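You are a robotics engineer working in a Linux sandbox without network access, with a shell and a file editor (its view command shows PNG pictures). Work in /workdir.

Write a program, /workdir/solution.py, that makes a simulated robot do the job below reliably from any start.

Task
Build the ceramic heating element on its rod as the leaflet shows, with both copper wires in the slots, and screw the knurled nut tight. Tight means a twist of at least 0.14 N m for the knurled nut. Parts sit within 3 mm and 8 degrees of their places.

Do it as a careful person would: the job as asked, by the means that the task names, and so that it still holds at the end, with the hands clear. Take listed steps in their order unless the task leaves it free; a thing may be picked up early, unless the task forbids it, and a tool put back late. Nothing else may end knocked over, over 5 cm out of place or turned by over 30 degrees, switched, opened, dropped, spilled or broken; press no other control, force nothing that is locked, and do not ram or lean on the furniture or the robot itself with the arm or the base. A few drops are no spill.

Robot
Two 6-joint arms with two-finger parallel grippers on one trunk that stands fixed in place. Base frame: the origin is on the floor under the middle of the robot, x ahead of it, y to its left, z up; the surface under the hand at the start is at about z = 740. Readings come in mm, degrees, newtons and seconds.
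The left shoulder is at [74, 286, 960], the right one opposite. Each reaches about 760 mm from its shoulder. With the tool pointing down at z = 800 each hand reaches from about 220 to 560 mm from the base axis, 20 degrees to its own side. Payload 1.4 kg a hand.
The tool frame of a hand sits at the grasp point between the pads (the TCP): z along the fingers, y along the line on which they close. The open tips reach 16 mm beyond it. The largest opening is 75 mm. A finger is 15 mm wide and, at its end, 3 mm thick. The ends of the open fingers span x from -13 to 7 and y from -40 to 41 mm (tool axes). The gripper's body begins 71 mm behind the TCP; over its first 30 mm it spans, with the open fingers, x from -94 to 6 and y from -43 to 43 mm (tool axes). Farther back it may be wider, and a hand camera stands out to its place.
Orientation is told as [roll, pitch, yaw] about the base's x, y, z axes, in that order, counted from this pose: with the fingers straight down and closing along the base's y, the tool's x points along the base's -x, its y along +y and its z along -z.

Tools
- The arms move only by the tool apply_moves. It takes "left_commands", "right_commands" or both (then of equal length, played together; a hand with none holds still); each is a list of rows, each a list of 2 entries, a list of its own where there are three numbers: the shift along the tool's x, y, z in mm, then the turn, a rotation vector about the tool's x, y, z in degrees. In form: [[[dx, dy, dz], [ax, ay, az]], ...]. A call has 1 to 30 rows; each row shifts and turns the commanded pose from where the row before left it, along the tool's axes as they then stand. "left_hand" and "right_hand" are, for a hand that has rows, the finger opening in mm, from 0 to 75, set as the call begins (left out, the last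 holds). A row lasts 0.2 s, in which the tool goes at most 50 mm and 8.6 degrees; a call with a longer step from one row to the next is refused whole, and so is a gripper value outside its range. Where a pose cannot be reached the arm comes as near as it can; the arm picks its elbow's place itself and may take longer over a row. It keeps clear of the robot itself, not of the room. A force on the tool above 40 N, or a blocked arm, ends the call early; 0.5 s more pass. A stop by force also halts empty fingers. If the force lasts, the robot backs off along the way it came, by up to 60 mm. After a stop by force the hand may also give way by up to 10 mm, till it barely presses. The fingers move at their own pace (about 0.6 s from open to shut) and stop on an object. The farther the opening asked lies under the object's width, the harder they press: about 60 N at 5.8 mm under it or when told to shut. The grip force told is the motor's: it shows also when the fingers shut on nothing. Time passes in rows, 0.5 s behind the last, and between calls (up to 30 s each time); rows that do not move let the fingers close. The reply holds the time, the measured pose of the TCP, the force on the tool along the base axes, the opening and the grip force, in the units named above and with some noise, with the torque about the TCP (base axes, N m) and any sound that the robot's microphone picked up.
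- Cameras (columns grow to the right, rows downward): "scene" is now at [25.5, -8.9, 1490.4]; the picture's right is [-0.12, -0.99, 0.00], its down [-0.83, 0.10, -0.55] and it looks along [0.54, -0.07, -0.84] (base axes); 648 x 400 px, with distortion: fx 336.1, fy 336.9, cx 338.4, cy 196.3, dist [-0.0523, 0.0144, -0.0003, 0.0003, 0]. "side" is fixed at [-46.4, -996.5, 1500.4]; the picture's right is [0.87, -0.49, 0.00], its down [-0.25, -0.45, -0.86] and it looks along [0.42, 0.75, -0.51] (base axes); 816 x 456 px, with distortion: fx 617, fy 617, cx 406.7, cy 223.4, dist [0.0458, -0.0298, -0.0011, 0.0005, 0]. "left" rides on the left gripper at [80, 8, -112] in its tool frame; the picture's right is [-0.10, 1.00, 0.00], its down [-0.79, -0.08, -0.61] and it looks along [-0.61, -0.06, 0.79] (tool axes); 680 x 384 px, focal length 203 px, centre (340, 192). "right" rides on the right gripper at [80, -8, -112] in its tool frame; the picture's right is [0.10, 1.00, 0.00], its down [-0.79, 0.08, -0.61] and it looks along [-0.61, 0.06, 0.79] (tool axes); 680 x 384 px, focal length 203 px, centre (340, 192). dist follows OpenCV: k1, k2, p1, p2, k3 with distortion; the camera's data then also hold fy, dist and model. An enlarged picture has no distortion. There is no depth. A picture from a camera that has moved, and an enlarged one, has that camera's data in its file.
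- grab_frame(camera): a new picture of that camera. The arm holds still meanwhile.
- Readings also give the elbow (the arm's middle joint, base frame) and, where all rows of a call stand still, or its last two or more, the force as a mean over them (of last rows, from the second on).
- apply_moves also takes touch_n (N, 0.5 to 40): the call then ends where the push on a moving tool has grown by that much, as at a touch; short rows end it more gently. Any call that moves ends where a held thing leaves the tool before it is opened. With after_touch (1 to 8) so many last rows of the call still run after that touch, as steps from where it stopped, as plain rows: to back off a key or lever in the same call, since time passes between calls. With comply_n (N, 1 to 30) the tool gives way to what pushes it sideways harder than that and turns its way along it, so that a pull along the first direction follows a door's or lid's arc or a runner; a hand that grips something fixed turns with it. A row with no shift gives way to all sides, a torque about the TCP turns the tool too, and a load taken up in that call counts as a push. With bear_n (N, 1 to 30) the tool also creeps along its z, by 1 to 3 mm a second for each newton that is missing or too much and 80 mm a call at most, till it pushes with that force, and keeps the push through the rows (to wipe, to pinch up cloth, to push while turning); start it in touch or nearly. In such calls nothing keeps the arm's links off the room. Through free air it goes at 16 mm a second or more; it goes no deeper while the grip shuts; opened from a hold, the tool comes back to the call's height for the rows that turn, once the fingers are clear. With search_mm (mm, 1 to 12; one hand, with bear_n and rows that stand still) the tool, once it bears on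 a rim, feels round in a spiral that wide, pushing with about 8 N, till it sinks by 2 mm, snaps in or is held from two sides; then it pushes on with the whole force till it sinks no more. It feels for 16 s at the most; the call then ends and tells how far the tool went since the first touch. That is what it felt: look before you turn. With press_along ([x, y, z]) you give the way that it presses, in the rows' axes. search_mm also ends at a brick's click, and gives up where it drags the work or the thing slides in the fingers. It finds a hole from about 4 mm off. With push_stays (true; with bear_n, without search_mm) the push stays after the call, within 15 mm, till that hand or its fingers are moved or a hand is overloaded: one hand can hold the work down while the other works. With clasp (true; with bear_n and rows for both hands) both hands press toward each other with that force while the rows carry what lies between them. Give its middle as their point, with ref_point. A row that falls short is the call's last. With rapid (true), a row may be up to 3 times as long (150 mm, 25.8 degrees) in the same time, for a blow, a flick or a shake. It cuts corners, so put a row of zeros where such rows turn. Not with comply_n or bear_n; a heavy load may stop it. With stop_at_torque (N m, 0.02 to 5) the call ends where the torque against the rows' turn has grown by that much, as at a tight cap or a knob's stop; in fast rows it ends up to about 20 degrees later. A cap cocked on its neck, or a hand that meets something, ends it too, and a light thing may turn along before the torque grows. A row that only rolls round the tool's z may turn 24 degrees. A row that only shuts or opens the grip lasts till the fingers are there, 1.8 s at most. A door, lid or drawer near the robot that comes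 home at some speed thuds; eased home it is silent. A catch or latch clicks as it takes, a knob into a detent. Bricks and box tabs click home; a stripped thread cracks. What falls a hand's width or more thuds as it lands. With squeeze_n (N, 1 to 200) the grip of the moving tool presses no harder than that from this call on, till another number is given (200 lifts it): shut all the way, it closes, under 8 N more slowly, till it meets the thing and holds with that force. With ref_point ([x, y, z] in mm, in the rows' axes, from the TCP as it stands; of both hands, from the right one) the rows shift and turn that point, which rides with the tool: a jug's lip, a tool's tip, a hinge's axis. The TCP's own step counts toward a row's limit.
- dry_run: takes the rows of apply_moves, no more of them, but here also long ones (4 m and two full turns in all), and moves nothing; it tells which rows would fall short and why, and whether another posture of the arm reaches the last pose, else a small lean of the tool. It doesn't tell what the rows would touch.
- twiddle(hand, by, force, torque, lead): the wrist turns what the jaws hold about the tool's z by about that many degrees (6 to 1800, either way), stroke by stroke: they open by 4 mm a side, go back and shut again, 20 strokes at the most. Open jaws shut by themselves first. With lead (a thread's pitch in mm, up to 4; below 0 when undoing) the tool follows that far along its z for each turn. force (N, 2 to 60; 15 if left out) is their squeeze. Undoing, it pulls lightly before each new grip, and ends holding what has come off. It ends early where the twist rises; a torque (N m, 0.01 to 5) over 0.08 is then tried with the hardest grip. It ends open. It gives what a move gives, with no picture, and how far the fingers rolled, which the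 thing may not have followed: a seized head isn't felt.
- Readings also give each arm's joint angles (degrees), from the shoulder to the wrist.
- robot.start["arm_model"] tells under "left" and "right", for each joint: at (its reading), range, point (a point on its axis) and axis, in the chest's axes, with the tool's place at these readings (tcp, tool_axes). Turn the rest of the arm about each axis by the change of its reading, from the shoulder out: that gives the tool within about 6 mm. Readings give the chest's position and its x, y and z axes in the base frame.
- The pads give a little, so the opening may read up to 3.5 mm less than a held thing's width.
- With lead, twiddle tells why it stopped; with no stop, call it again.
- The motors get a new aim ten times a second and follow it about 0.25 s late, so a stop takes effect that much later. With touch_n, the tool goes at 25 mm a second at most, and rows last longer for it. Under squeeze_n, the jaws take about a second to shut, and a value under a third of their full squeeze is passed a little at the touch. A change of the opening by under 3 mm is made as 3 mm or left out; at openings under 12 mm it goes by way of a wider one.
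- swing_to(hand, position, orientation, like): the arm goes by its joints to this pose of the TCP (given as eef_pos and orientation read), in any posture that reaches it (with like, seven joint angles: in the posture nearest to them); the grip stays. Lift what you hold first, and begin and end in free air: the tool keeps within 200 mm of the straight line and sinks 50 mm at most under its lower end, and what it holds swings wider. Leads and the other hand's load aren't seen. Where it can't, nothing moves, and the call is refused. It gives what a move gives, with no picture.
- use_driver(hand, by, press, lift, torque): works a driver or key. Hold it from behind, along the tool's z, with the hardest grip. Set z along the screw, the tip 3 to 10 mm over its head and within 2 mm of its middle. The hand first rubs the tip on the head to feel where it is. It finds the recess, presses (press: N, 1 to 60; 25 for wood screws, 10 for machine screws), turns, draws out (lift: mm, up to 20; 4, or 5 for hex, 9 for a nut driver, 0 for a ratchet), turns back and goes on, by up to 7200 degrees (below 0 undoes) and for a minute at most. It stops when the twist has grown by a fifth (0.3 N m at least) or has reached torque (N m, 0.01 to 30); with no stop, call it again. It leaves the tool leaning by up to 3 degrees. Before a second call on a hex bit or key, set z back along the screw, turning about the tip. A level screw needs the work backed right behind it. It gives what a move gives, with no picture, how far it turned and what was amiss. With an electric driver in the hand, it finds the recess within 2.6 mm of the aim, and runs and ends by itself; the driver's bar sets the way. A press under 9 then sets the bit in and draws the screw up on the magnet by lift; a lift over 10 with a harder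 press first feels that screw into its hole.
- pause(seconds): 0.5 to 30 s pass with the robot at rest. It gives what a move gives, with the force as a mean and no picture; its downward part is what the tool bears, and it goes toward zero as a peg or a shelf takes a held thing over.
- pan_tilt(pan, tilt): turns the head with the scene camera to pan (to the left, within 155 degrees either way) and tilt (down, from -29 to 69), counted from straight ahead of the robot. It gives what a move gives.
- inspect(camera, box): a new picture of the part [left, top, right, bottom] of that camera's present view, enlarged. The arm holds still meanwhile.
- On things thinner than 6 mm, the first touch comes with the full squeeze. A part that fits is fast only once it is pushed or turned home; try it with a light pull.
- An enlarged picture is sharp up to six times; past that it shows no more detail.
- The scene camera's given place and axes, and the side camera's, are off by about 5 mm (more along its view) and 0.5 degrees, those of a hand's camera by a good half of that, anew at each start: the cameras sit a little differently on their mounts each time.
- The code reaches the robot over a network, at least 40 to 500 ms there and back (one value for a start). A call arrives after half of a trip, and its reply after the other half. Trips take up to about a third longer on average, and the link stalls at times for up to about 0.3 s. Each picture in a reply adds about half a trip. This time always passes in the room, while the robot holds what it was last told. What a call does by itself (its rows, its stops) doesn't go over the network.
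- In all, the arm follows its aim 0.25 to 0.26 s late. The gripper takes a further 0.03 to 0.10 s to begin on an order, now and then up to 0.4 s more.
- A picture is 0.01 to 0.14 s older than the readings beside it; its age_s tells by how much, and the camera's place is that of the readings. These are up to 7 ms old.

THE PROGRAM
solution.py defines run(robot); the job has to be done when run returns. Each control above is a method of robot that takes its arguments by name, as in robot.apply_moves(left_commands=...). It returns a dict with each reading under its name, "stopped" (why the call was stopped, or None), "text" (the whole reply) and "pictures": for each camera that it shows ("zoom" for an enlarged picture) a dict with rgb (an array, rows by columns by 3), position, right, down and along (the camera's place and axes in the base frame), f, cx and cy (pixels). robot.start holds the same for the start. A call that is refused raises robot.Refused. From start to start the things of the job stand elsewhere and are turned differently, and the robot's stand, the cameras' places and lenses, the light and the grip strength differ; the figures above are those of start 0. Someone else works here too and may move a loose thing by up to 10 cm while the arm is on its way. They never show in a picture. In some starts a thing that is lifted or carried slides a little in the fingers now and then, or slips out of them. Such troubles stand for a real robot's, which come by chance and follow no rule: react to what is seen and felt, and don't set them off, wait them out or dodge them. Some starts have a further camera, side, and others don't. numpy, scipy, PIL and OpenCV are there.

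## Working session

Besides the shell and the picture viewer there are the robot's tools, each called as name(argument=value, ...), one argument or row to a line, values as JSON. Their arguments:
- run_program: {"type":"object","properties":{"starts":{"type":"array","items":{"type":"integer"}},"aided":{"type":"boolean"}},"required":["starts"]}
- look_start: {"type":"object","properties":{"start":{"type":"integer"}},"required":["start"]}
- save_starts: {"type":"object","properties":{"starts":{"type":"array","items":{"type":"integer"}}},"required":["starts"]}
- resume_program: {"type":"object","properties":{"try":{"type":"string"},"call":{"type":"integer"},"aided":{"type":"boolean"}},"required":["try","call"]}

Start 0 reads:
t: 0.0
left_eef_pos: [269.3, 48.0, 1006.8]
left_orientation: [0.3, -0.3, -0.3]
left_force: [0.5, 0.7, 0.2]
left_moment: [0.0, -0.02, -0.02]
left_finger_gap: 75.0
left_finger_force: 0.1
left_joint angles: [45.0, 19.5, 0.0, 75.5, 85.0, 90.4, 44.7]
left_elbow: [136.0, 222.9, 1208.9]
right_eef_pos: [330.1, -214.8, 981.3]
right_orientation: [0.5, 0.1, -0.1]
right_force: [0.1, 0.6, -0.2]
right_moment: [0.04, -0.02, -0.01]
right_finger_gap: 75.0
right_finger_force: 0.0
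right_joint angles: [15.0, 11.6, 0.0, 91.5, 76.9, 89.5, 15.0]
right_elbow: [130.1, -281.0, 1218.9]
chest position: [-0.1, 0.2, 959.9]
chest axes: [[1.0, -0.0004, 0.0], [0.0004, 1.0, 0.0], [0.0, 0.0, 1.0]]
head pan, tilt: [-7.1, 56.9]
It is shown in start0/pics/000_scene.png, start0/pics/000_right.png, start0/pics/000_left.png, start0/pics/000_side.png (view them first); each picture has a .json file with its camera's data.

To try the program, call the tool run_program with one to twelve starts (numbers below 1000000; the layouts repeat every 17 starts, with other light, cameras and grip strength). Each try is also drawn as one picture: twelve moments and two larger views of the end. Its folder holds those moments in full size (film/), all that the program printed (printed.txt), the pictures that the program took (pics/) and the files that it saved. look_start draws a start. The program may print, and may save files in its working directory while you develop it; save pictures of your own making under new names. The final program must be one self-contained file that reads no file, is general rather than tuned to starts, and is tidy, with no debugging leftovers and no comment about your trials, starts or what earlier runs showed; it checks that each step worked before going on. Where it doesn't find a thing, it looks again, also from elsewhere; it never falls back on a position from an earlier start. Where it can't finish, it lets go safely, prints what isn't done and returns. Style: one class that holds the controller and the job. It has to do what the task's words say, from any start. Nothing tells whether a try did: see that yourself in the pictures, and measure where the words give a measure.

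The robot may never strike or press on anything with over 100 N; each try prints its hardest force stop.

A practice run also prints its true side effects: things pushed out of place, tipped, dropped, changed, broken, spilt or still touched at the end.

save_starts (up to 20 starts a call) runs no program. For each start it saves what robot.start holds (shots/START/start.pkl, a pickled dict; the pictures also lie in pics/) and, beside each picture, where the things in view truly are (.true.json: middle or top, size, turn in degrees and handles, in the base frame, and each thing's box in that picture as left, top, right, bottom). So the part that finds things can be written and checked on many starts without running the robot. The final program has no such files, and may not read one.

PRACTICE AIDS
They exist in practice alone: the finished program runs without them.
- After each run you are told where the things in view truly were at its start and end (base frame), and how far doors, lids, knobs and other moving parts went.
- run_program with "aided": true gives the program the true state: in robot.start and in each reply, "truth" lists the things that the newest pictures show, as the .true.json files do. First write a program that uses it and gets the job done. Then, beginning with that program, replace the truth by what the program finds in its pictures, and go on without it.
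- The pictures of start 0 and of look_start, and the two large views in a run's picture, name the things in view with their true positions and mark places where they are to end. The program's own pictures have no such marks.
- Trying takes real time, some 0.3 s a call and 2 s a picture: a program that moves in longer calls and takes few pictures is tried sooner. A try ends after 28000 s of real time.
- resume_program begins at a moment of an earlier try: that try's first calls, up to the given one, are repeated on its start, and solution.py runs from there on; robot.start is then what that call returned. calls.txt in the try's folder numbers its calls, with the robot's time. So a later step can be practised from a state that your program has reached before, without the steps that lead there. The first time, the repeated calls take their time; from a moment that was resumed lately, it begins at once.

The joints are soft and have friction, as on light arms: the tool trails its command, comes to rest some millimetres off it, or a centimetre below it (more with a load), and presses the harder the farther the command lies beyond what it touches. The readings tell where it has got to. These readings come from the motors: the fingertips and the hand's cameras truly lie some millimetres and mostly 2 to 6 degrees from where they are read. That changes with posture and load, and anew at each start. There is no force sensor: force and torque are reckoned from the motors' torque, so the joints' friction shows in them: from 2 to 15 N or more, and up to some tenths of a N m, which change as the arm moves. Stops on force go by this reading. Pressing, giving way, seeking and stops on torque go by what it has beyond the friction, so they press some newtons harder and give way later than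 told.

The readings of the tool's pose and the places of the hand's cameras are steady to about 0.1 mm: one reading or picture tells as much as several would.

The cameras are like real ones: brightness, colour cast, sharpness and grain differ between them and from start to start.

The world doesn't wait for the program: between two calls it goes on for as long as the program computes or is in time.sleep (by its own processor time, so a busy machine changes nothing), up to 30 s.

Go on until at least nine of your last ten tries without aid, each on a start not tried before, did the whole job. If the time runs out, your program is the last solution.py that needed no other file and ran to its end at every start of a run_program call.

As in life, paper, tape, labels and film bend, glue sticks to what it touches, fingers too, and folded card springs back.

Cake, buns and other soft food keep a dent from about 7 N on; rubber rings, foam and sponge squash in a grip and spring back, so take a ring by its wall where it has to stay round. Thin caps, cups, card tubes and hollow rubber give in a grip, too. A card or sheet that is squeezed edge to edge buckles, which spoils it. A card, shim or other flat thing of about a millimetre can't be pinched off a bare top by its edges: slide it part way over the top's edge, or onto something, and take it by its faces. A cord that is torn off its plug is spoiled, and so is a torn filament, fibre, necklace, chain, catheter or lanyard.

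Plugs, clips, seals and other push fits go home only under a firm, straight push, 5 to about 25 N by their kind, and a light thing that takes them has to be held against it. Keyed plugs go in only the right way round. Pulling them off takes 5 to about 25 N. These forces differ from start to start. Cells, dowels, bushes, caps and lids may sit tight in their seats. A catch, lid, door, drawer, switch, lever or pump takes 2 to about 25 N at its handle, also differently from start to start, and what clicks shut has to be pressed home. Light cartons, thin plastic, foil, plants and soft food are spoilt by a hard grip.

```bash
cd /workdir && ls -laR . | head -50 && cat start0/pics/*.json; nproc; free -g; python3 -V
```

```text
.:
total 16
drwxr-xr-x  4 agent agent 4096 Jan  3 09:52 .
drwxr-xr-x 22 root  root  4096 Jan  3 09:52 ..
drwxr-xr-x  2 agent agent 4096 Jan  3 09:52 pics
drwxr-xr-x  3 agent agent 4096 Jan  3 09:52 start0

./pics:
total 8
drwxr-xr-x 2 agent agent 4096 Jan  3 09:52 .
drwxr-xr-x 4 agent agent 4096 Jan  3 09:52 ..

./start0:
total 12
drwxr-xr-x 3 agent agent 4096 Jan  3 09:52 .
drwxr-xr-x 4 agent agent 4096 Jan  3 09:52 ..
drwxr-xr-x 2 agent agent 4096 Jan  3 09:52 pics

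./start0/pics:
total 1392
drwxr-xr-x 2 agent agent   4096 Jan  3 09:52 .
drwxr-xr-x 3 agent agent   4096 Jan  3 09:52 ..
-rw-r--r-- 1 agent agent    195 Jan  1  1970 000_left.json
-rw-r--r-- 1 agent agent 273690 Jan  1  1970 000_left.png
-rw-r--r-- 1 agent agent    197 Jan  1  1970 000_right.json
-rw-r--r-- 1 agent agent 364527 Jan  1  1970 000_right.png
-rw-r--r-- 1 agent agent    274 Jan  1  1970 000_scene.json
-rw-r--r-- 1 agent agent 322549 Jan  1  1970 000_scene.png
-rw-r--r-- 1 agent agent    275 Jan  1  1970 000_side.json
-rw-r--r-- 1 agent agent 436287 Jan  1  1970 000_side.png
{"position": [189.6, 54.2, 1118.3], "right": [0.1044, 0.9945, 0.0039], "down": [0.7852, -0.0849, 0.6135], "along": [0.6105, -0.061, -0.7897], "f": 202.6, "cx": 340.0, "cy": 192.0, "age_s": 0.053}{"position": [250.9, -222.6, 1093.2], "right": [-0.0961, 0.9954, 0.0078], "down": [0.7892, 0.0714, 0.6099], "along": [0.6065, 0.0648, -0.7924], "f": 202.6, "cx": 340.0, "cy": 192.0, "age_s": 0.048}{"position": [25.5, -8.9, 1490.4], "right": [-0.1235, -0.9923, 0.0], "down": [-0.8309, 0.1034, -0.5467], "along": [0.5426, -0.0675, -0.8373], "f": 336.1, "cx": 338.4, "cy": 196.3, "fy": 336.9, "dist": [-0.0523, 0.0144, -0.0003, 0.0003, 0], "model": "radial", "age_s": 0.051}{"position": [-46.4, -996.5, 1500.4], "right": [0.8741, -0.4857, 0.0], "down": [-0.2483, -0.4469, -0.8595], "along": [0.4174, 0.7513, -0.5112], "f": 617.0, "cx": 406.7, "cy": 223.4, "fy": 617.0, "dist": [0.0458, -0.0298, -0.0011, 0.0005, 0], "model": "radial", "age_s": 0.08}2
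               total        used        free      shared  buff/cache   available
Mem:               3           0           3           0           0           3
Swap:              0           0           0
Python 3.13.15
```

View /workdir/start0/pics/000_scene.png

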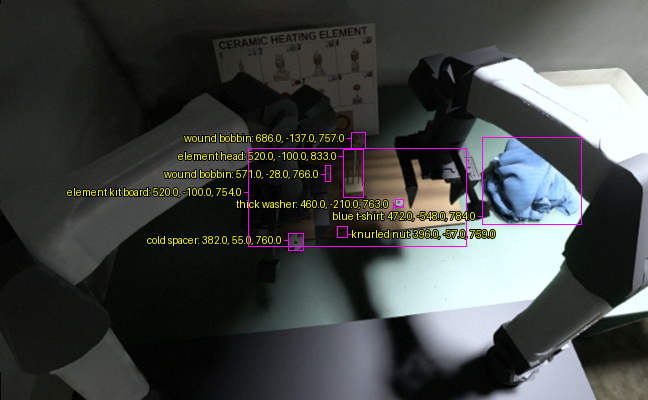

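View /workdir/start0/pics/000_right.png

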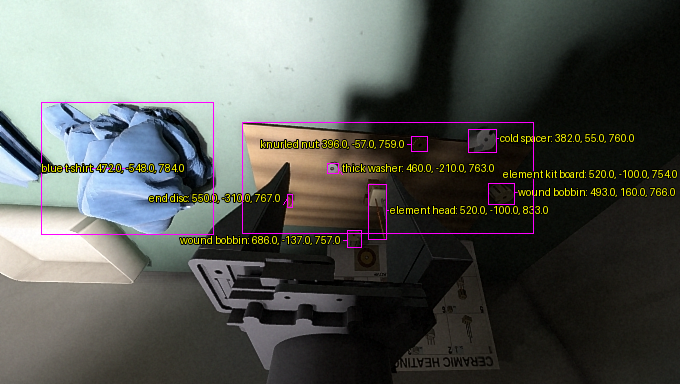

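View /workdir/start0/pics/000_left.png

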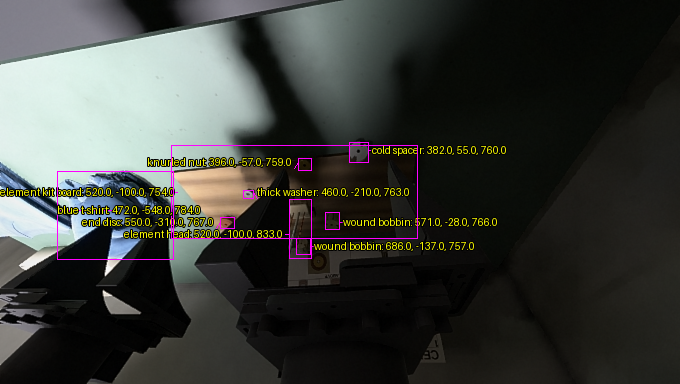

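View /workdir/start0/pics/000_side.png

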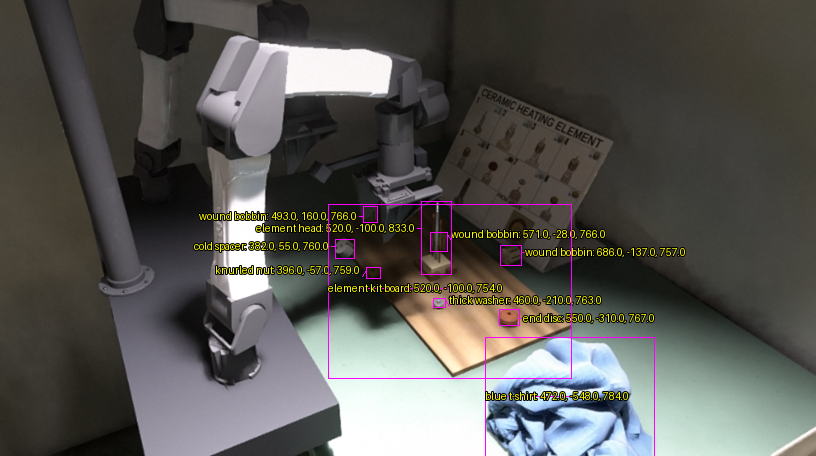

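save_starts(
  starts=[0,1,2,3,4,5,6,7,8,9,10,11,12,13,14,15,16],
)

```text
shots/0: start.pkl, pics/000_scene.true.json, pics/000_right.true.json, pics/000_left.true.json, pics/000_side.true.json
shots/1: start.pkl, pics/000_scene.true.json, pics/000_right.true.json, pics/000_left.true.json, pics/000_side.true.json
shots/2: start.pkl, pics/000_scene.true.json, pics/000_right.true.json, pics/000_left.true.json, pics/000_side.true.json
shots/3: start.pkl, pics/000_scene.true.json, pics/000_right.true.json, pics/000_left.true.json, pics/000_side.true.json
shots/4: start.pkl, pics/000_scene.true.json, pics/000_right.true.json, pics/000_left.true.json, pics/000_side.true.json
shots/5: start.pkl, pics/000_scene.true.json, pics/000_right.true.json, pics/000_left.true.json, pics/000_side.true.json
shots/6: start.pkl, pics/000_scene.true.json, pics/000_right.true.json, pics/000_left.true.json, pics/000_side.true.json
shots/7: start.pkl, pics/000_scene.true.json, pics/000_right.true.json, pics/000_left.true.json, pics/000_side.true.json
shots/8: start.pkl, pics/000_scene.true.json, pics/000_right.true.json, pics/000_left.true.json, pics/000_side.true.json
shots/9: start.pkl, pics/000_scene.true.json, pics/000_right.true.json, pics/000_left.true.json, pics/000_side.true.json
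shots/10: start.pkl, pics/000_scene.true.json, pics/000_right.true.json, pics/000_left.true.json, pics/000_side.true.json
shots/11: start.pkl, pics/000_scene.true.json, pics/000_right.true.json, pics/000_left.true.json, pics/000_side.true.json
shots/12: start.pkl, pics/000_scene.true.json, pics/000_right.true.json, pics/000_left.true.json, pics/000_side.true.json
shots/13: start.pkl, pics/000_scene.true.json, pics/000_right.true.json, pics/000_left.true.json, pics/000_side.true.json
shots/14: start.pkl, pics/000_scene.true.json, pics/000_right.true.json, pics/000_left.true.json, pics/000_side.true.json
shots/15: start.pkl, pics/000_scene.true.json, pics/000_right.true.json, pics/000_left.true.json, pics/000_side.true.json
shots/16: start.pkl, pics/000_scene.true.json, pics/000_right.true.json, pics/000_left.true.json, pics/000_side.true.json
```

```bash
cd /workdir && ls -R shots/0 && cat shots/0/pics/000_scene.true.json && python3 -c "
import pickle,pprint
d=pickle.load(open('shots/0/start.pkl','rb'))
for k,v in d.items():
    if k=='pictures':
        for c,p in v.items(): print(c,{a:(b if a!='rgb' else b.shape) for a,b in p.items()})
    else: print(k, v)
"; pip list 2>/dev/null
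```

```text
shots/0:
pics
start.pkl

shots/0/pics:
000_left.json
000_left.png
000_left.true.json
000_right.json
000_right.png
000_right.true.json
000_scene.json
000_scene.png
000_scene.true.json
000_side.json
000_side.png
000_side.true.json
{"time_s": 0.0, "things": [{"name": "cold spacer", "centre": [382.0, 55.0, 760.0], "size": [35.0, 35.0, 22.0], "yaw": 141.0, "tilt": 38, "foot_top_z": [736.0, 783.0], "box": [288, 233, 303, 250]}, {"name": "wound bobbin", "centre": [493.0, 160.0, 766.0], "size": [35.0, 35.0, 28.0], "yaw": -31.0, "tilt": 0, "foot_top_z": [752.0, 780.0]}, {"name": "wound bobbin", "centre": [571.0, -28.0, 766.0], "size": [35.0, 35.0, 28.0], "yaw": 73.0, "tilt": 0, "foot_top_z": [752.0, 780.0], "box": [325, 165, 330, 181]}, {"name": "wound bobbin", "centre": [686.0, -137.0, 757.0], "size": [35.0, 35.0, 28.0], "yaw": -87.0, "tilt": 90, "foot_top_z": [734.0, 781.0], "box": [351, 132, 365, 148]}, {"name": "end disc", "centre": [550.0, -310.0, 767.0], "size": [35.0, 35.0, 12.0], "yaw": -90.0, "tilt": 0, "foot_top_z": [761.0, 773.0]}, {"name": "thick washer", "centre": [460.0, -210.0, 763.0], "size": [20.0, 20.0, 4.0], "yaw": -90.0, "tilt": 0, "foot_top_z": [761.0, 765.0], "box": [395, 199, 403, 207]}, {"name": "knurled nut", "centre": [396.0, -57.0, 759.0], "size": [24.0, 24.0, 14.0], "yaw": -78.0, "tilt": 0, "foot_top_z": [752.0, 766.0], "box": [337, 226, 347, 237]}, {"name": "element head", "centre": [520.0, -100.0, 833.0], "size": [48.0, 48.0, 162.0], "yaw": -90.0, "tilt": 0, "foot_top_z": [752.0, 914.0], "box": [343, 149, 363, 197]}, {"name": "element kit board", "centre": [520.0, -100.0, 754.0], "size": [540.0, 260.0, 28.0], "yaw": -90.0, "tilt": 0, "foot_top_z": [740.0, 768.0], "box": [248, 148, 466, 246]}, {"name": "blue t-shirt", "centre": [472.0, -548.0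, 784.0], "corners": [[407.0, -695.0, 747.0], [556.0, -648.0, 742.0], [535.0, -472.0, 801.0], [382.0, -476.0, 743.0]], "top_z": 884.0, "own_corners": [[378.0, -556.0, 743.0], [482.0, -529.0, 742.0], [391.0, -676.0, 752.0], [403.0, -488.0, 741.0]], "lies_open": 0.12, "neck": [582.0, -579.0, 744.0], "box": [482, 137, 581, 224]}]}stopped None
text t: 0.0
left_eef_pos: [269.3, 48.0, 1006.8]
left_orientation: [0.3, -0.3, -0.3]
left_force: [0.5, 0.7, 0.2]
left_moment: [0.0, -0.02, -0.02]
left_finger_gap: 75.0
left_finger_force: 0.1
left_joint angles: [45.0, 19.5, 0.0, 75.5, 85.0, 90.4, 44.7]
left_elbow: [136.0, 222.9, 1208.9]
right_eef_pos: [330.1, -214.8, 981.3]
right_orientation: [0.5, 0.1, -0.1]
right_force: [0.1, 0.6, -0.2]
right_moment: [0.04, -0.02, -0.01]
right_finger_gap: 75.0
right_finger_force: 0.0
right_joint angles: [15.0, 11.6, 0.0, 91.5, 76.9, 89.5, 15.0]
right_elbow: [130.1, -281.0, 1218.9]
chest position: [-0.1, 0.2, 959.9]
chest axes: [[1.0, -0.0004, 0.0], [0.0004, 1.0, 0.0], [0.0, 0.0, 1.0]]
head pan, tilt: [-7.1, 56.9]
t 0.0
left_eef_pos [269.3, 48.0, 1006.8]
left_orientation [0.3, -0.3, -0.3]
left_force [0.5, 0.7, 0.2]
left_moment [0.0, -0.02, -0.02]
left_finger_gap 75.0
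left_finger_force 0.1
left_joint angles [45.0, 19.5, 0.0, 75.5, 85.0, 90.4, 44.7]
left_elbow [136.0, 222.9, 1208.9]
right_eef_pos [330.1, -214.8, 981.3]
right_orientation [0.5, 0.1, -0.1]
right_force [0.1, 0.6, -0.2]
right_moment [0.04, -0.02, -0.01]
right_finger_gap 75.0
right_finger_force 0.0
right_joint angles [15.0, 11.6, 0.0, 91.5, 76.9, 89.5, 15.0]
right_elbow [130.1, -281.0, 1218.9]
chest position [-0.1, 0.2, 959.9]
chest axes [[1.0, -0.0004, 0.0], [0.0004, 1.0, 0.0], [0.0, 0.0, 1.0]]
head pan, tilt [-7.1, 56.9]
scene {'position': array([  25.5,   -8.9, 1490.4]), 'right': array([-0.1235, -0.9923,  0.    ]), 'down': array([-0.8309,  0.1034, -0.5467]), 'along': array([ 0.5426, -0.0675, -0.8373]), 'f': 336.1, 'cx': 338.4, 'cy': 196.3, 'fy': 336.9, 'dist': array([-0.0523,  0.0144, -0.0003,  0.0003,  0.    ]), 'model': 'radial', 'age_s': 0.051, 'rgb': (400, 648, 3)}
right {'position': array([ 250.9, -222.6, 1093.2]), 'right': array([-0.0961,  0.9954,  0.0078]), 'down': array([0.7892, 0.0714, 0.6099]), 'along': array([ 0.6065,  0.0648, -0.7924]), 'f': 202.6, 'cx': 340.0, 'cy': 192.0, 'age_s': 0.048, 'rgb': (384, 680, 3)}
left {'position': array([ 189.6,   54.2, 1118.3]), 'right': array([0.1044, 0.9945, 0.0039]), 'down': array([ 0.7852, -0.0849,  0.6135]), 'along': array([ 0.6105, -0.061 , -0.7897]), 'f': 202.6, 'cx': 340.0, 'cy': 192.0, 'age_s': 0.053, 'rgb': (384, 680, 3)}
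side {'position': array([ -46.4, -996.5, 1500.4]), 'right': array([ 0.8741, -0.4857,  0.    ]), 'down': array([-0.2483, -0.4469, -0.8595]), 'along': array([ 0.4174,  0.7513, -0.5112]), 'f': 617.0, 'cx': 406.7, 'cy': 223.4, 'fy': 617.0, 'dist': array([ 0.0458, -0.0298, -0.0011,  0.0005,  0.    ]), 'model': 'radial', 'age_s': 0.08, 'rgb': (456, 816, 3)}
arm_model {'left': {'at': [45.05, 19.49, 0.01, 75.5, 85.02, 90.37, 44.72], 'range': [[-148.0, 173.0], [-88.0, 118.0], [0.0, 0.0], [2.0, 175.0], [-88.0, 88.0], [2.0, 178.0], [-118.0, 118.0]], 'point': [[60.0, 300.0, -40.9], [74.1, 285.8, 0.0], [74.1, 285.8, 0.0], [136.3, 223.5, 248.9], [312.5, 47.1, 287.4], [340.4, 19.2, 213.4], [312.6, 47.3, 178.1]], 'axis': [[0.0, 0.0, -1.0], [0.7077, 0.7065, 0.0], [0.0, 0.0, 0.0], [0.7077, 0.7065, 0.0], [0.7077, 0.7065, 0.0], [0.7065, -0.7077, -0.0001], [-0.0045, -0.0046, 1.0]], 'slides': [False, False, False, False, False, False, False], 'tcp': [269.2, 48.1, 46.9], 'tool_axes': [[-1.0, 0.0057, -0.0045], [0.0057, 1.0, 0.0047], [0.0045, 0.0046, -1.0]]}, 'right': {'at': [14.95, 11.55, 0.0, 91.5, 76.88, 89.51, 14.98], 'range': [[-148.0, 173.0], [-88.0, 118.0], [0.0, 0.0], [2.0, 175.0], [-88.0, 88.0], [2.0, 178.0], [-118.0, 118.0]], 'point': [[60.0, -300.0, -40.9], [79.3, -294.8, 0.0], [79.3, -294.8, 0.0], [130.4, -281.2, 258.7], [374.1, -216.1, 261.8], [412.3, -205.9, 187.8], [374.1, -215.8, 152.5]], 'axis': [[0.0, 0.0, 1.0], [-0.258, 0.9661, 0.0], [0.0, 0.0, 0.0], [-0.258, 0.9661, 0.0], [-0.258, 0.9661, 0.0], [-0.9661, -0.258, -0.0011], [-0.0012, 0.0086, -1.0]], 'slides': [False, False, False, False, False, False, False], 'tcp': [330.0, -214.7, 21.5], 'tool_axes': [[-1.0, 0.0005, 0.0012], [0.0005, 1.0, 0.0086], [-0.0012, 0.0086, -1.0]]}}
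```

```bash
cd /workdir && python3 -c "
import pickle,json,glob
for s in range(17):
    d=pickle.load(open(f'shots/{s}/start.pkl','rb'))
    print('---',s,list(d['pictures']),d['left_eef_pos'],d['right_eef_pos'],d['head pan, tilt'],d['chest position'], d['pictures']['scene']['position'], d['pictures']['scene']['f'], d['pictures']['left']['f'], d['pictures']['left']['rgb'].shape)
    T={}
    for f in glob.glob(f'shots/{s}/pics/*.true.json'):
        for t in json.load(open(f))['things']:
            T[(t['name'],tuple(t['centre']))]=t
    for k,t in T.items():
        print('  ',t['name'],t['centre'],t.get('size'),t.get('yaw'),t.get('tilt'),t.get('foot_top_z'))
"
```

```text
--- 0 ['scene', 'right', 'left', 'side'] [269.3, 48.0, 1006.8] [330.1, -214.8, 981.3] [-7.1, 56.9] [-0.1, 0.2, 959.9] [  25.5   -8.9 1490.4] 336.1 202.6 (384, 680, 3)
   cold spacer [382.0, 55.0, 760.0] [35.0, 35.0, 22.0] 141.0 38 [736.0, 783.0]
   wound bobbin [493.0, 160.0, 766.0] [35.0, 35.0, 28.0] -31.0 0 [752.0, 780.0]
   wound bobbin [571.0, -28.0, 766.0] [35.0, 35.0, 28.0] 73.0 0 [752.0, 780.0]
   wound bobbin [686.0, -137.0, 757.0] [35.0, 35.0, 28.0] -87.0 90 [734.0, 781.0]
   end disc [550.0, -310.0, 767.0] [35.0, 35.0, 12.0] -90.0 0 [761.0, 773.0]
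   thick washer [460.0, -210.0, 763.0] [20.0, 20.0, 4.0] -90.0 0 [761.0, 765.0]
   knurled nut [396.0, -57.0, 759.0] [24.0, 24.0, 14.0] -78.0 0 [752.0, 766.0]
   element head [520.0, -100.0, 833.0] [48.0, 48.0, 162.0] -90.0 0 [752.0, 914.0]
   element kit board [520.0, -100.0, 754.0] [540.0, 260.0, 28.0] -90.0 0 [740.0, 768.0]
   blue t-shirt [472.0, -548.0, 784.0] None None None None
--- 1 ['scene', 'right', 'left', 'side'] [303.7, 141.1, 982.1] [259.5, -469.1, 981.1] [-3.7, 58.6] [0.1, -0.2, 960.0] [  24.    -4.4 1488.2] 280.6 202.6 (384, 680, 3)
   cold spacer [503.0, 117.0, 763.0] [35.0, 35.0, 22.0] 6.0 0 [752.0, 774.0]
   wound bobbin [411.0, 176.0, 766.0] [35.0, 35.0, 28.0] 101.0 0 [752.0, 780.0]
   wound bobbin [479.0, 189.0, 766.0] [35.0, 35.0, 28.0] 7.0 0 [752.0, 780.0]
   wound bobbin [569.0, -74.0, 766.0] [35.0, 35.0, 28.0] -65.0 0 [752.0, 780.0]
   end disc [550.0, -210.0, 767.0] [35.0, 35.0, 12.0] -90.0 0 [761.0, 773.0]
   thick washer [460.0, -110.0, 763.0] [20.0, 20.0, 4.0] -90.0 0 [761.0, 765.0]
   knurled nut [509.0, -163.0, 759.0] [24.0, 24.0, 14.0] -168.0 0 [752.0, 766.0]
   blue t-shirt [472.0, -448.0, 784.0] None None None None
   element head [520.0, 0.0, 833.0] [48.0, 48.0, 162.0] -90.0 0 [752.0, 914.0]
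   element kit board [520.0, 0.0, 754.0] [540.0, 260.0, 28.0] -90.0 0 [740.0, 768.0]
   folded blue t-shirt [381.0, -802.0, 769.0] [286.0, 372.0, 20.0] -89.0 0 [760.0, 779.0]
   folded blue t-shirt [387.0, -798.0, 749.0] [286.0, 372.0, 20.0] -91.0 0 [736.0, 762.0]
--- 2 ['scene', 'right', 'left', 'side'] [294.0, 416.4, 979.0] [328.4, -218.4, 981.8] [-7.1, 55.4] [0.2, -0.1, 960.1] [  27.1   -9.1 1492.2] 355.0 202.6 (384, 680, 3)
   cold spacer [513.0, 13.0, 763.0] [35.0, 35.0, 22.0] -66.0 0 [752.0, 774.0]
   wound bobbin [608.0, -222.0, 766.0] [35.0, 35.0, 28.0] 89.0 0 [752.0, 780.0]
   wound bobbin [471.0, 128.0, 766.0] [35.0, 35.0, 28.0] 112.0 0 [752.0, 780.0]
   wound bobbin [625.0, -94.0, 766.0] [35.0, 35.0, 28.0] 67.0 0 [752.0, 780.0]
   end disc [550.0, -310.0, 767.0] [35.0, 35.0, 12.0] -90.0 0 [761.0, 773.0]
   thick washer [460.0, -210.0, 763.0] [20.0, 20.0, 4.0] -90.0 0 [761.0, 765.0]
   knurled nut [394.0, -264.0, 759.0] [24.0, 24.0, 14.0] 111.0 0 [752.0, 766.0]
   element head [520.0, -100.0, 833.0] [48.0, 48.0, 162.0] -90.0 0 [752.0, 914.0]
   element kit board [520.0, -100.0, 754.0] [540.0, 260.0, 28.0] -90.0 0 [740.0, 768.0]
   blue t-shirt [472.0, -548.0, 784.0] None None None None
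--- 3 ['scene', 'right', 'left', 'side'] [280.8, 436.8, 978.5] [241.5, -482.7, 1031.5] [8.7, 62.7] [0.1, -0.1, 959.8] [  18.4    9.9 1483.4] 359.7 202.6 (384, 680, 3)
   cold spacer [624.0, -198.0, 763.0] [35.0, 35.0, 22.0] -177.0 0 [752.0, 774.0]
   wound bobbin [472.0, 154.0, 766.0] [35.0, 35.0, 28.0] 71.0 0 [752.0, 780.0]
   wound bobbin [408.0, 180.0, 766.0] [35.0, 35.0, 28.0] -130.0 0 [752.0, 780.0]
   wound bobbin [525.0, 188.0, 766.0] [35.0, 35.0, 28.0] -2.0 0 [752.0, 780.0]
   end disc [550.0, -210.0, 767.0] [35.0, 35.0, 12.0] -90.0 0 [761.0, 773.0]
   thick washer [460.0, -110.0, 763.0] [20.0, 20.0, 4.0] -90.0 0 [761.0, 765.0]
   knurled nut [372.0, -66.0, 747.0] [24.0, 24.0, 14.0] 1.0 0 [740.0, 754.0]
   blue t-shirt [472.0, -448.0, 784.0] None None None None
   folded blue t-shirt [381.0, -802.0, 769.0] [286.0, 372.0, 20.0] -89.0 0 [760.0, 779.0]
   folded blue t-shirt [387.0, -798.0, 749.0] [286.0, 372.0, 20.0] -91.0 0 [736.0, 762.0]
--- 4 ['scene', 'right', 'left', 'side'] [266.5, 64.8, 982.2] [241.1, -488.0, 1010.6] [-10.4, 57.7] [0.0, 0.1, 960.0] [  23.9  -12.8 1489.3] 306.8 202.6 (384, 680, 3)
   cold spacer [569.0, -308.0, 751.0] [35.0, 35.0, 22.0] -11.0 0 [740.0, 762.0]
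   wound bobbin [573.0, -81.0, 766.0] [35.0, 35.0, 28.0] 169.0 0 [752.0, 780.0]
   wound bobbin [461.0, 229.0, 766.0] [35.0, 35.0, 28.0] -165.0 0 [752.0, 780.0]
   wound bobbin [584.0, 214.0, 766.0] [35.0, 35.0, 28.0] 56.0 0 [752.0, 780.0]
   end disc [550.0, -210.0, 767.0] [35.0, 35.0, 12.0] -90.0 0 [761.0, 773.0]
   thick washer [460.0, -110.0, 763.0] [20.0, 20.0, 4.0] -90.0 0 [761.0, 765.0]
   knurled nut [370.0, -33.0, 747.0] [24.0, 24.0, 14.0] 41.0 0 [740.0, 754.0]
   blue t-shirt [472.0, -448.0, 784.0] None None None None
   element head [520.0, 0.0, 833.0] [48.0, 48.0, 162.0] -90.0 0 [752.0, 914.0]
   element kit board [520.0, 0.0, 754.0] [540.0, 260.0, 28.0] -90.0 0 [740.0, 768.0]
   folded blue t-shirt [381.0, -802.0, 769.0] [286.0, 372.0, 20.0] -89.0 0 [760.0, 779.0]
   folded blue t-shirt [387.0, -798.0, 749.0] [286.0, 372.0, 20.0] -91.0 0 [736.0, 762.0]
--- 5 ['scene', 'right', 'left', 'side'] [267.7, 454.9, 1008.9] [257.0, -467.5, 1026.1] [6.3, 53.3] [-0.1, -0.1, 960.0] [  29.5    8.3 1495. ] 336.9 202.6 (384, 680, 3)
   cold spacer [567.0, -76.0, 763.0] [35.0, 35.0, 22.0] 77.0 0 [752.0, 774.0]
   wound bobbin [467.0, 259.0, 766.0] [35.0, 35.0, 28.0] 63.0 0 [752.0, 780.0]
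   wound bobbin [535.0, 290.0, 754.0] [35.0, 35.0, 28.0] 109.0 0 [740.0, 768.0]
   wound bobbin [620.0, 64.0, 766.0] [35.0, 35.0, 28.0] 128.0 0 [752.0, 780.0]
   end disc [550.0, -210.0, 767.0] [35.0, 35.0, 12.0] -90.0 0 [761.0, 773.0]
   thick washer [460.0, -110.0, 763.0] [20.0, 20.0, 4.0] -90.0 0 [761.0, 765.0]
   knurled nut [505.0, -90.0, 759.0] [24.0, 24.0, 14.0] 41.0 0 [752.0, 766.0]
   blue t-shirt [472.0, -448.0, 784.0] None None None None
   folded blue t-shirt [381.0, -802.0, 769.0] [286.0, 372.0, 20.0] -89.0 0 [760.0, 779.0]
   folded blue t-shirt [387.0, -798.0, 749.0] [286.0, 372.0, 20.0] -91.0 0 [736.0, 762.0]
--- 6 ['scene', 'right', 'left', 'side'] [268.7, 455.1, 981.2] [336.5, -204.0, 983.1] [-12.4, 52.4] [0.0, 0.0, 960.2] [  29.1  -16.5 1496.2] 341.6 202.6 (384, 680, 3)
   cold spacer [409.0, 85.0, 763.0] [35.0, 35.0, 22.0] 91.0 0 [752.0, 774.0]
   wound bobbin [391.0, 189.0, 766.0] [35.0, 35.0, 28.0] -62.0 0 [752.0, 780.0]
   wound bobbin [511.0, 291.0, 754.0] [35.0, 35.0, 28.0] 76.0 0 [740.0, 768.0]
   wound bobbin [597.0, 18.0, 766.0] [35.0, 35.0, 28.0] 17.0 0 [752.0, 780.0]
   end disc [550.0, -210.0, 767.0] [35.0, 35.0, 12.0] -90.0 0 [761.0, 773.0]
   thick washer [460.0, -110.0, 763.0] [20.0, 20.0, 4.0] -90.0 0 [761.0, 765.0]
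   knurled nut [420.0, -261.0, 759.0] [24.0, 24.0, 14.0] 51.0 0 [752.0, 766.0]
   element head [520.0, 0.0, 833.0] [48.0, 48.0, 162.0] -90.0 0 [752.0, 914.0]
   blue t-shirt [472.0, -448.0, 784.0] None None None None
   element kit board [520.0, 0.0, 754.0] [540.0, 260.0, 28.0] -90.0 0 [740.0, 768.0]
--- 7 ['scene', 'right', 'left', 'side'] [302.4, 145.6, 1014.4] [303.6, -137.9, 981.9] [-3.9, 50.9] [0.1, -0.1, 960.1] [  32.2   -5.3 1498.2] 263.7 202.6 (384, 680, 3)
   cold spacer [630.0, 21.0, 763.0] [35.0, 35.0, 22.0] -130.0 0 [752.0, 774.0]
   wound bobbin [638.0, -77.0, 766.0] [35.0, 35.0, 28.0] 67.0 0 [752.0, 780.0]
   wound bobbin [430.0, 197.0, 766.0] [35.0, 35.0, 28.0] -140.0 0 [752.0, 780.0]
   wound bobbin [539.0, 85.0, 766.0] [35.0, 35.0, 28.0] -39.0 0 [752.0, 780.0]
   end disc [550.0, -210.0, 767.0] [35.0, 35.0, 12.0] -90.0 0 [761.0, 773.0]
   thick washer [460.0, -110.0, 763.0] [20.0, 20.0, 4.0] -90.0 0 [761.0, 765.0]
   knurled nut [402.0, -158.0, 759.0] [24.0, 24.0, 14.0] 49.0 0 [752.0, 766.0]
   element head [520.0, 0.0, 833.0] [48.0, 48.0, 162.0] -90.0 0 [752.0, 914.0]
   element kit board [520.0, 0.0, 754.0] [540.0, 260.0, 28.0] -90.0 0 [740.0, 768.0]
   blue t-shirt [472.0, -448.0, 784.0] None None None None
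--- 8 ['scene', 'right', 'left', 'side'] [255.2, 473.4, 980.4] [271.5, -450.1, 979.1] [-13.2, 64.3] [-0.2, 0.1, 960.2] [  15.3  -14.4 1481.5] 329.1 202.6 (384, 680, 3)
   cold spacer [631.0, 189.0, 763.0] [35.0, 35.0, 22.0] 15.0 0 [752.0, 774.0]
   wound bobbin [552.0, 241.0, 766.0] [35.0, 35.0, 28.0] 51.0 0 [752.0, 780.0]
   wound bobbin [540.0, 125.0, 766.0] [35.0, 35.0, 28.0] 151.0 0 [752.0, 780.0]
   wound bobbin [447.0, 208.0, 766.0] [35.0, 35.0, 28.0] -11.0 0 [752.0, 780.0]
   end disc [550.0, -210.0, 767.0] [35.0, 35.0, 12.0] -90.0 0 [761.0, 773.0]
   thick washer [460.0, -110.0, 763.0] [20.0, 20.0, 4.0] -90.0 0 [761.0, 765.0]
   knurled nut [400.0, 37.0, 759.0] [24.0, 24.0, 14.0] -75.0 0 [752.0, 766.0]
   blue t-shirt [472.0, -447.0, 784.0] None None None None
   folded blue t-shirt [381.0, -802.0, 769.0] [286.0, 372.0, 20.0] -89.0 0 [760.0, 779.0]
   folded blue t-shirt [387.0, -798.0, 749.0] [286.0, 372.0, 20.0] -91.0 0 [736.0, 762.0]
--- 9 ['scene', 'right', 'left', 'side'] [293.4, 158.4, 982.1] [264.8, -464.0, 980.5] [-5.2, 57.4] [-0.1, 0.2, 959.9] [  25.2   -6.5 1489.7] 281.2 202.6 (384, 680, 3)
   cold spacer [415.0, 204.0, 763.0] [35.0, 35.0, 22.0] 168.0 0 [752.0, 774.0]
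   wound bobbin [639.0, 39.0, 766.0] [35.0, 35.0, 28.0] 137.0 0 [752.0, 780.0]
   wound bobbin [401.0, 139.0, 766.0] [35.0, 35.0, 28.0] 95.0 0 [752.0, 780.0]
   wound bobbin [622.0, -62.0, 766.0] [35.0, 35.0, 28.0] 75.0 0 [752.0, 780.0]
   end disc [550.0, -160.0, 767.0] [35.0, 35.0, 12.0] -90.0 0 [761.0, 773.0]
   thick washer [460.0, -60.0, 763.0] [20.0, 20.0, 4.0] -90.0 0 [761.0, 765.0]
   knurled nut [466.0, -231.0, 749.0] [24.0, 24.0, 14.0] -84.0 32 [737.0, 761.0]
   blue t-shirt [472.0, -398.0, 784.0] None None None None
   element head [520.0, 50.0, 833.0] [48.0, 48.0, 162.0] -90.0 0 [752.0, 914.0]
   element kit board [520.0, 50.0, 754.0] [540.0, 260.0, 28.0] -90.0 0 [740.0, 768.0]
   folded blue t-shirt [381.0, -752.0, 769.0] [286.0, 372.0, 20.0] -89.0 0 [760.0, 779.0]
   folded blue t-shirt [387.0, -748.0, 749.0] [286.0, 372.0, 20.0] -91.0 0 [736.0, 762.0]
--- 10 ['scene', 'right', 'left', 'side'] [257.1, 467.2, 1007.4] [303.3, -136.2, 981.7] [2.5, 55.9] [-0.1, 0.1, 959.9] [  27.1    3.2 1491.6] 343.9 202.6 (384, 680, 3)
   cold spacer [493.0, 83.0, 763.0] [35.0, 35.0, 22.0] -6.0 0 [752.0, 774.0]
   wound bobbin [515.0, 283.0, 761.0] [35.0, 35.0, 28.0] 55.0 28 [737.0, 784.0]
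   wound bobbin [485.0, 183.0, 766.0] [35.0, 35.0, 28.0] 21.0 0 [752.0, 780.0]
   wound bobbin [619.0, 214.0, 766.0] [35.0, 35.0, 28.0] -43.0 0 [752.0, 780.0]
   end disc [550.0, -210.0, 767.0] [35.0, 35.0, 12.0] -90.0 0 [761.0, 773.0]
   thick washer [460.0, -110.0, 763.0] [20.0, 20.0, 4.0] -90.0 0 [761.0, 765.0]
   knurled nut [436.0, 20.0, 759.0] [24.0, 24.0, 14.0] 94.0 0 [752.0, 766.0]
   element head [520.0, 0.0, 833.0] [48.0, 48.0, 162.0] -90.0 0 [752.0, 914.0]
   element kit board [520.0, 0.0, 754.0] [540.0, 260.0, 28.0] -90.0 0 [740.0, 768.0]
   blue t-shirt [472.0, -448.0, 784.0] None None None None
--- 11 ['scene', 'right', 'left', 'side'] [288.7, 418.9, 979.5] [307.5, -246.7, 981.4] [-8.8, 57.1] [0.1, 0.1, 959.9] [  25.   -10.9 1490. ] 270.6 202.6 (384, 680, 3)
   cold spacer [567.0, -207.0, 763.0] [35.0, 35.0, 22.0] -16.0 0 [752.0, 774.0]
   wound bobbin [453.0, 157.0, 766.0] [35.0, 35.0, 28.0] 130.0 0 [752.0, 780.0]
   wound bobbin [376.0, 120.0, 761.0] [35.0, 35.0, 28.0] -122.0 28 [737.0, 784.0]
   wound bobbin [634.0, 117.0, 766.0] [35.0, 35.0, 28.0] 152.0 0 [752.0, 780.0]
   end disc [550.0, -260.0, 767.0] [35.0, 35.0, 12.0] -90.0 0 [761.0, 773.0]
   thick washer [460.0, -160.0, 763.0] [20.0, 20.0, 4.0] -90.0 0 [761.0, 765.0]
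   knurled nut [391.0, -80.0, 759.0] [24.0, 24.0, 14.0] -35.0 0 [752.0, 766.0]
   blue t-shirt [472.0, -498.0, 784.0] None None None None
   element head [520.0, -50.0, 833.0] [48.0, 48.0, 162.0] -90.0 0 [752.0, 914.0]
   element kit board [520.0, -50.0, 754.0] [540.0, 260.0, 28.0] -90.0 0 [740.0, 768.0]
--- 12 ['scene', 'right', 'left', 'side'] [268.2, 453.7, 1010.1] [290.7, -161.9, 1007.0] [18.9, 58.5] [-0.1, 0.0, 960.0] [  20.3   22.7 1488.3] 271.5 202.6 (384, 680, 3)
   cold spacer [612.0, -145.0, 763.0] [35.0, 35.0, 22.0] -179.0 0 [752.0, 774.0]
   wound bobbin [523.0, 342.0, 766.0] [35.0, 35.0, 28.0] -173.0 0 [752.0, 780.0]
   wound bobbin [414.0, 196.0, 766.0] [35.0, 35.0, 28.0] 95.0 0 [752.0, 780.0]
   wound bobbin [510.0, 410.0, 754.0] [35.0, 35.0, 28.0] 21.0 0 [740.0, 768.0]
   end disc [550.0, -110.0, 767.0] [35.0, 35.0, 12.0] -90.0 0 [761.0, 773.0]
   thick washer [460.0, -10.0, 763.0] [20.0, 20.0, 4.0] -90.0 0 [761.0, 765.0]
   knurled nut [445.0, -136.0, 759.0] [24.0, 24.0, 14.0] -7.0 0 [752.0, 766.0]
   blue t-shirt [472.0, -348.0, 784.0] None None None None
   element head [520.0, 100.0, 833.0] [48.0, 48.0, 162.0] -90.0 0 [752.0, 914.0]
   element kit board [520.0, 100.0, 754.0] [540.0, 260.0, 28.0] -90.0 0 [740.0, 768.0]
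--- 13 ['scene', 'right', 'left', 'side'] [315.3, 105.5, 982.7] [247.0, -481.5, 1022.1] [-2.1, 52.9] [0.1, 0.1, 960.0] [  31.1   -2.8 1494.5] 292.7 202.6 (384, 680, 3)
   cold spacer [539.0, 53.0, 763.0] [35.0, 35.0, 22.0] 151.0 0 [752.0, 774.0]
   wound bobbin [508.0, 248.0, 754.0] [35.0, 35.0, 28.0] -55.0 0 [740.0, 768.0]
   wound bobbin [415.0, 189.0, 766.0] [35.0, 35.0, 28.0] -143.0 0 [752.0, 780.0]
   wound bobbin [639.0, -60.0, 766.0] [35.0, 35.0, 28.0] 45.0 0 [752.0, 780.0]
   end disc [550.0, -260.0, 767.0] [35.0, 35.0, 12.0] -90.0 0 [761.0, 773.0]
   thick washer [460.0, -160.0, 763.0] [20.0, 20.0, 4.0] -90.0 0 [761.0, 765.0]
   knurled nut [505.0, -177.0, 759.0] [24.0, 24.0, 14.0] 180.0 0 [752.0, 766.0]
   blue t-shirt [472.0, -498.0, 784.0] None None None None
   element head [520.0, -50.0, 833.0] [48.0, 48.0, 162.0] -90.0 0 [752.0, 914.0]
   element kit board [520.0, -50.0, 754.0] [540.0, 260.0, 28.0] -90.0 0 [740.0, 768.0]
--- 14 ['scene', 'right', 'left', 'side'] [263.1, 467.5, 980.6] [302.5, -140.2, 1010.8] [10.2, 59.5] [-0.1, 0.1, 960.1] [  21.9   12.2 1487.1] 283.5 202.6 (384, 680, 3)
   cold spacer [582.0, 95.0, 763.0] [35.0, 35.0, 22.0] 87.0 0 [752.0, 774.0]
   wound bobbin [632.0, 46.0, 766.0] [35.0, 35.0, 28.0] 94.0 0 [752.0, 780.0]
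   wound bobbin [465.0, 260.0, 766.0] [35.0, 35.0, 28.0] -172.0 0 [752.0, 780.0]
   wound bobbin [560.0, 293.0, 754.0] [35.0, 35.0, 28.0] 68.0 0 [740.0, 768.0]
   end disc [550.0, -210.0, 767.0] [35.0, 35.0, 12.0] -90.0 0 [761.0, 773.0]
   thick washer [460.0, -110.0, 763.0] [20.0, 20.0, 4.0] -90.0 0 [761.0, 765.0]
   knurled nut [361.0, -113.0, 747.0] [24.0, 24.0, 14.0] -15.0 0 [740.0, 754.0]
   element head [520.0, 0.0, 833.0] [48.0, 48.0, 162.0] -90.0 0 [752.0, 914.0]
   element kit board [520.0, 0.0, 754.0] [540.0, 260.0, 28.0] -90.0 0 [740.0, 768.0]
   blue t-shirt [472.0, -448.0, 784.0] None None None None
--- 15 ['scene', 'right', 'left', 'side'] [338.5, 203.5, 982.3] [311.7, -116.6, 982.1] [9.9, 55.9] [0.0, 0.1, 960.0] [  26.    12.6 1491.5] 358.1 202.6 (384, 680, 3)
   cold spacer [635.0, 111.0, 763.0] [35.0, 35.0, 22.0] 38.0 0 [752.0, 774.0]
   wound bobbin [627.0, -75.0, 766.0] [35.0, 35.0, 28.0] 78.0 0 [752.0, 780.0]
   wound bobbin [474.0, 232.0, 766.0] [35.0, 35.0, 28.0] -26.0 0 [752.0, 780.0]
   wound bobbin [477.0, 336.0, 760.0] [35.0, 35.0, 28.0] -81.0 24 [739.0, 781.0]
   end disc [550.0, -160.0, 767.0] [35.0, 35.0, 12.0] -90.0 0 [761.0, 773.0]
   thick washer [460.0, -60.0, 763.0] [20.0, 20.0, 4.0] -90.0 0 [761.0, 765.0]
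   knurled nut [425.0, -3.0, 759.0] [24.0, 24.0, 14.0] -110.0 0 [752.0, 766.0]
   element head [520.0, 50.0, 833.0] [48.0, 48.0, 162.0] -90.0 0 [752.0, 914.0]
   element kit board [520.0, 50.0, 754.0] [540.0, 260.0, 28.0] -90.0 0 [740.0, 768.0]
   blue t-shirt [472.0, -398.0, 784.0] None None None None
--- 16 ['scene', 'right', 'left', 'side'] [287.8, 425.6, 979.9] [234.0, -496.7, 981.0] [12.5, 65.8] [0.0, -0.2, 960.0] [  13.8   13.3 1480. ] 339.7 202.6 (384, 680, 3)
   cold spacer [659.0, 27.0, 759.0] [35.0, 35.0, 22.0] -62.0 35 [736.0, 782.0]
   wound bobbin [554.0, 206.0, 766.0] [35.0, 35.0, 28.0] -111.0 0 [752.0, 780.0]
   wound bobbin [399.0, 154.0, 766.0] [35.0, 35.0, 28.0] 72.0 0 [752.0, 780.0]
   wound bobbin [468.0, 249.0, 754.0] [35.0, 35.0, 28.0] -129.0 0 [740.0, 768.0]
   end disc [550.0, -260.0, 767.0] [35.0, 35.0, 12.0] -90.0 0 [761.0, 773.0]
   thick washer [460.0, -160.0, 763.0] [20.0, 20.0, 4.0] -90.0 0 [761.0, 765.0]
   knurled nut [496.0, -330.0, 752.0] [24.0, 24.0, 14.0] -4.0 62 [734.0, 770.0]
   blue t-shirt [472.0, -498.0, 784.0] None None None None
   folded blue t-shirt [381.0, -852.0, 769.0] [286.0, 372.0, 20.0] -89.0 0 [760.0, 779.0]
   folded blue t-shirt [387.0, -848.0, 749.0] [286.0, 372.0, 20.0] -91.0 0 [736.0, 762.0]
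```

```bash
cd /workdir && python3 -c "
import cv2,numpy as np
for name,rng in (('a',range(0,9)),('b',range(9,17))):
    ims=[cv2.imread(f'shots/{s}/pics/000_scene.png') for s in rng]
    while len(ims)<9: ims.append(np.zeros_like(ims[0]))
    print([i.shape for i in ims])
    ims=[cv2.resize(i,(648,400)) for i in ims]
    cv2.imwrite(f'/tmp/m_{name}.png',np.vstack([np.hstack(ims[i*3:i*3+3]) for i in range(3)]))
"
```

```text
[(400, 648, 3), (400, 648, 3), (400, 648, 3), (400, 648, 3), (400, 648, 3), (400, 648, 3), (400, 648, 3), (400, 648, 3), (400, 648, 3)]
[(400, 648, 3), (400, 648, 3), (400, 648, 3), (400, 648, 3), (400, 648, 3), (400, 648, 3), (400, 648, 3), (400, 648, 3), (400, 648, 3)]
```

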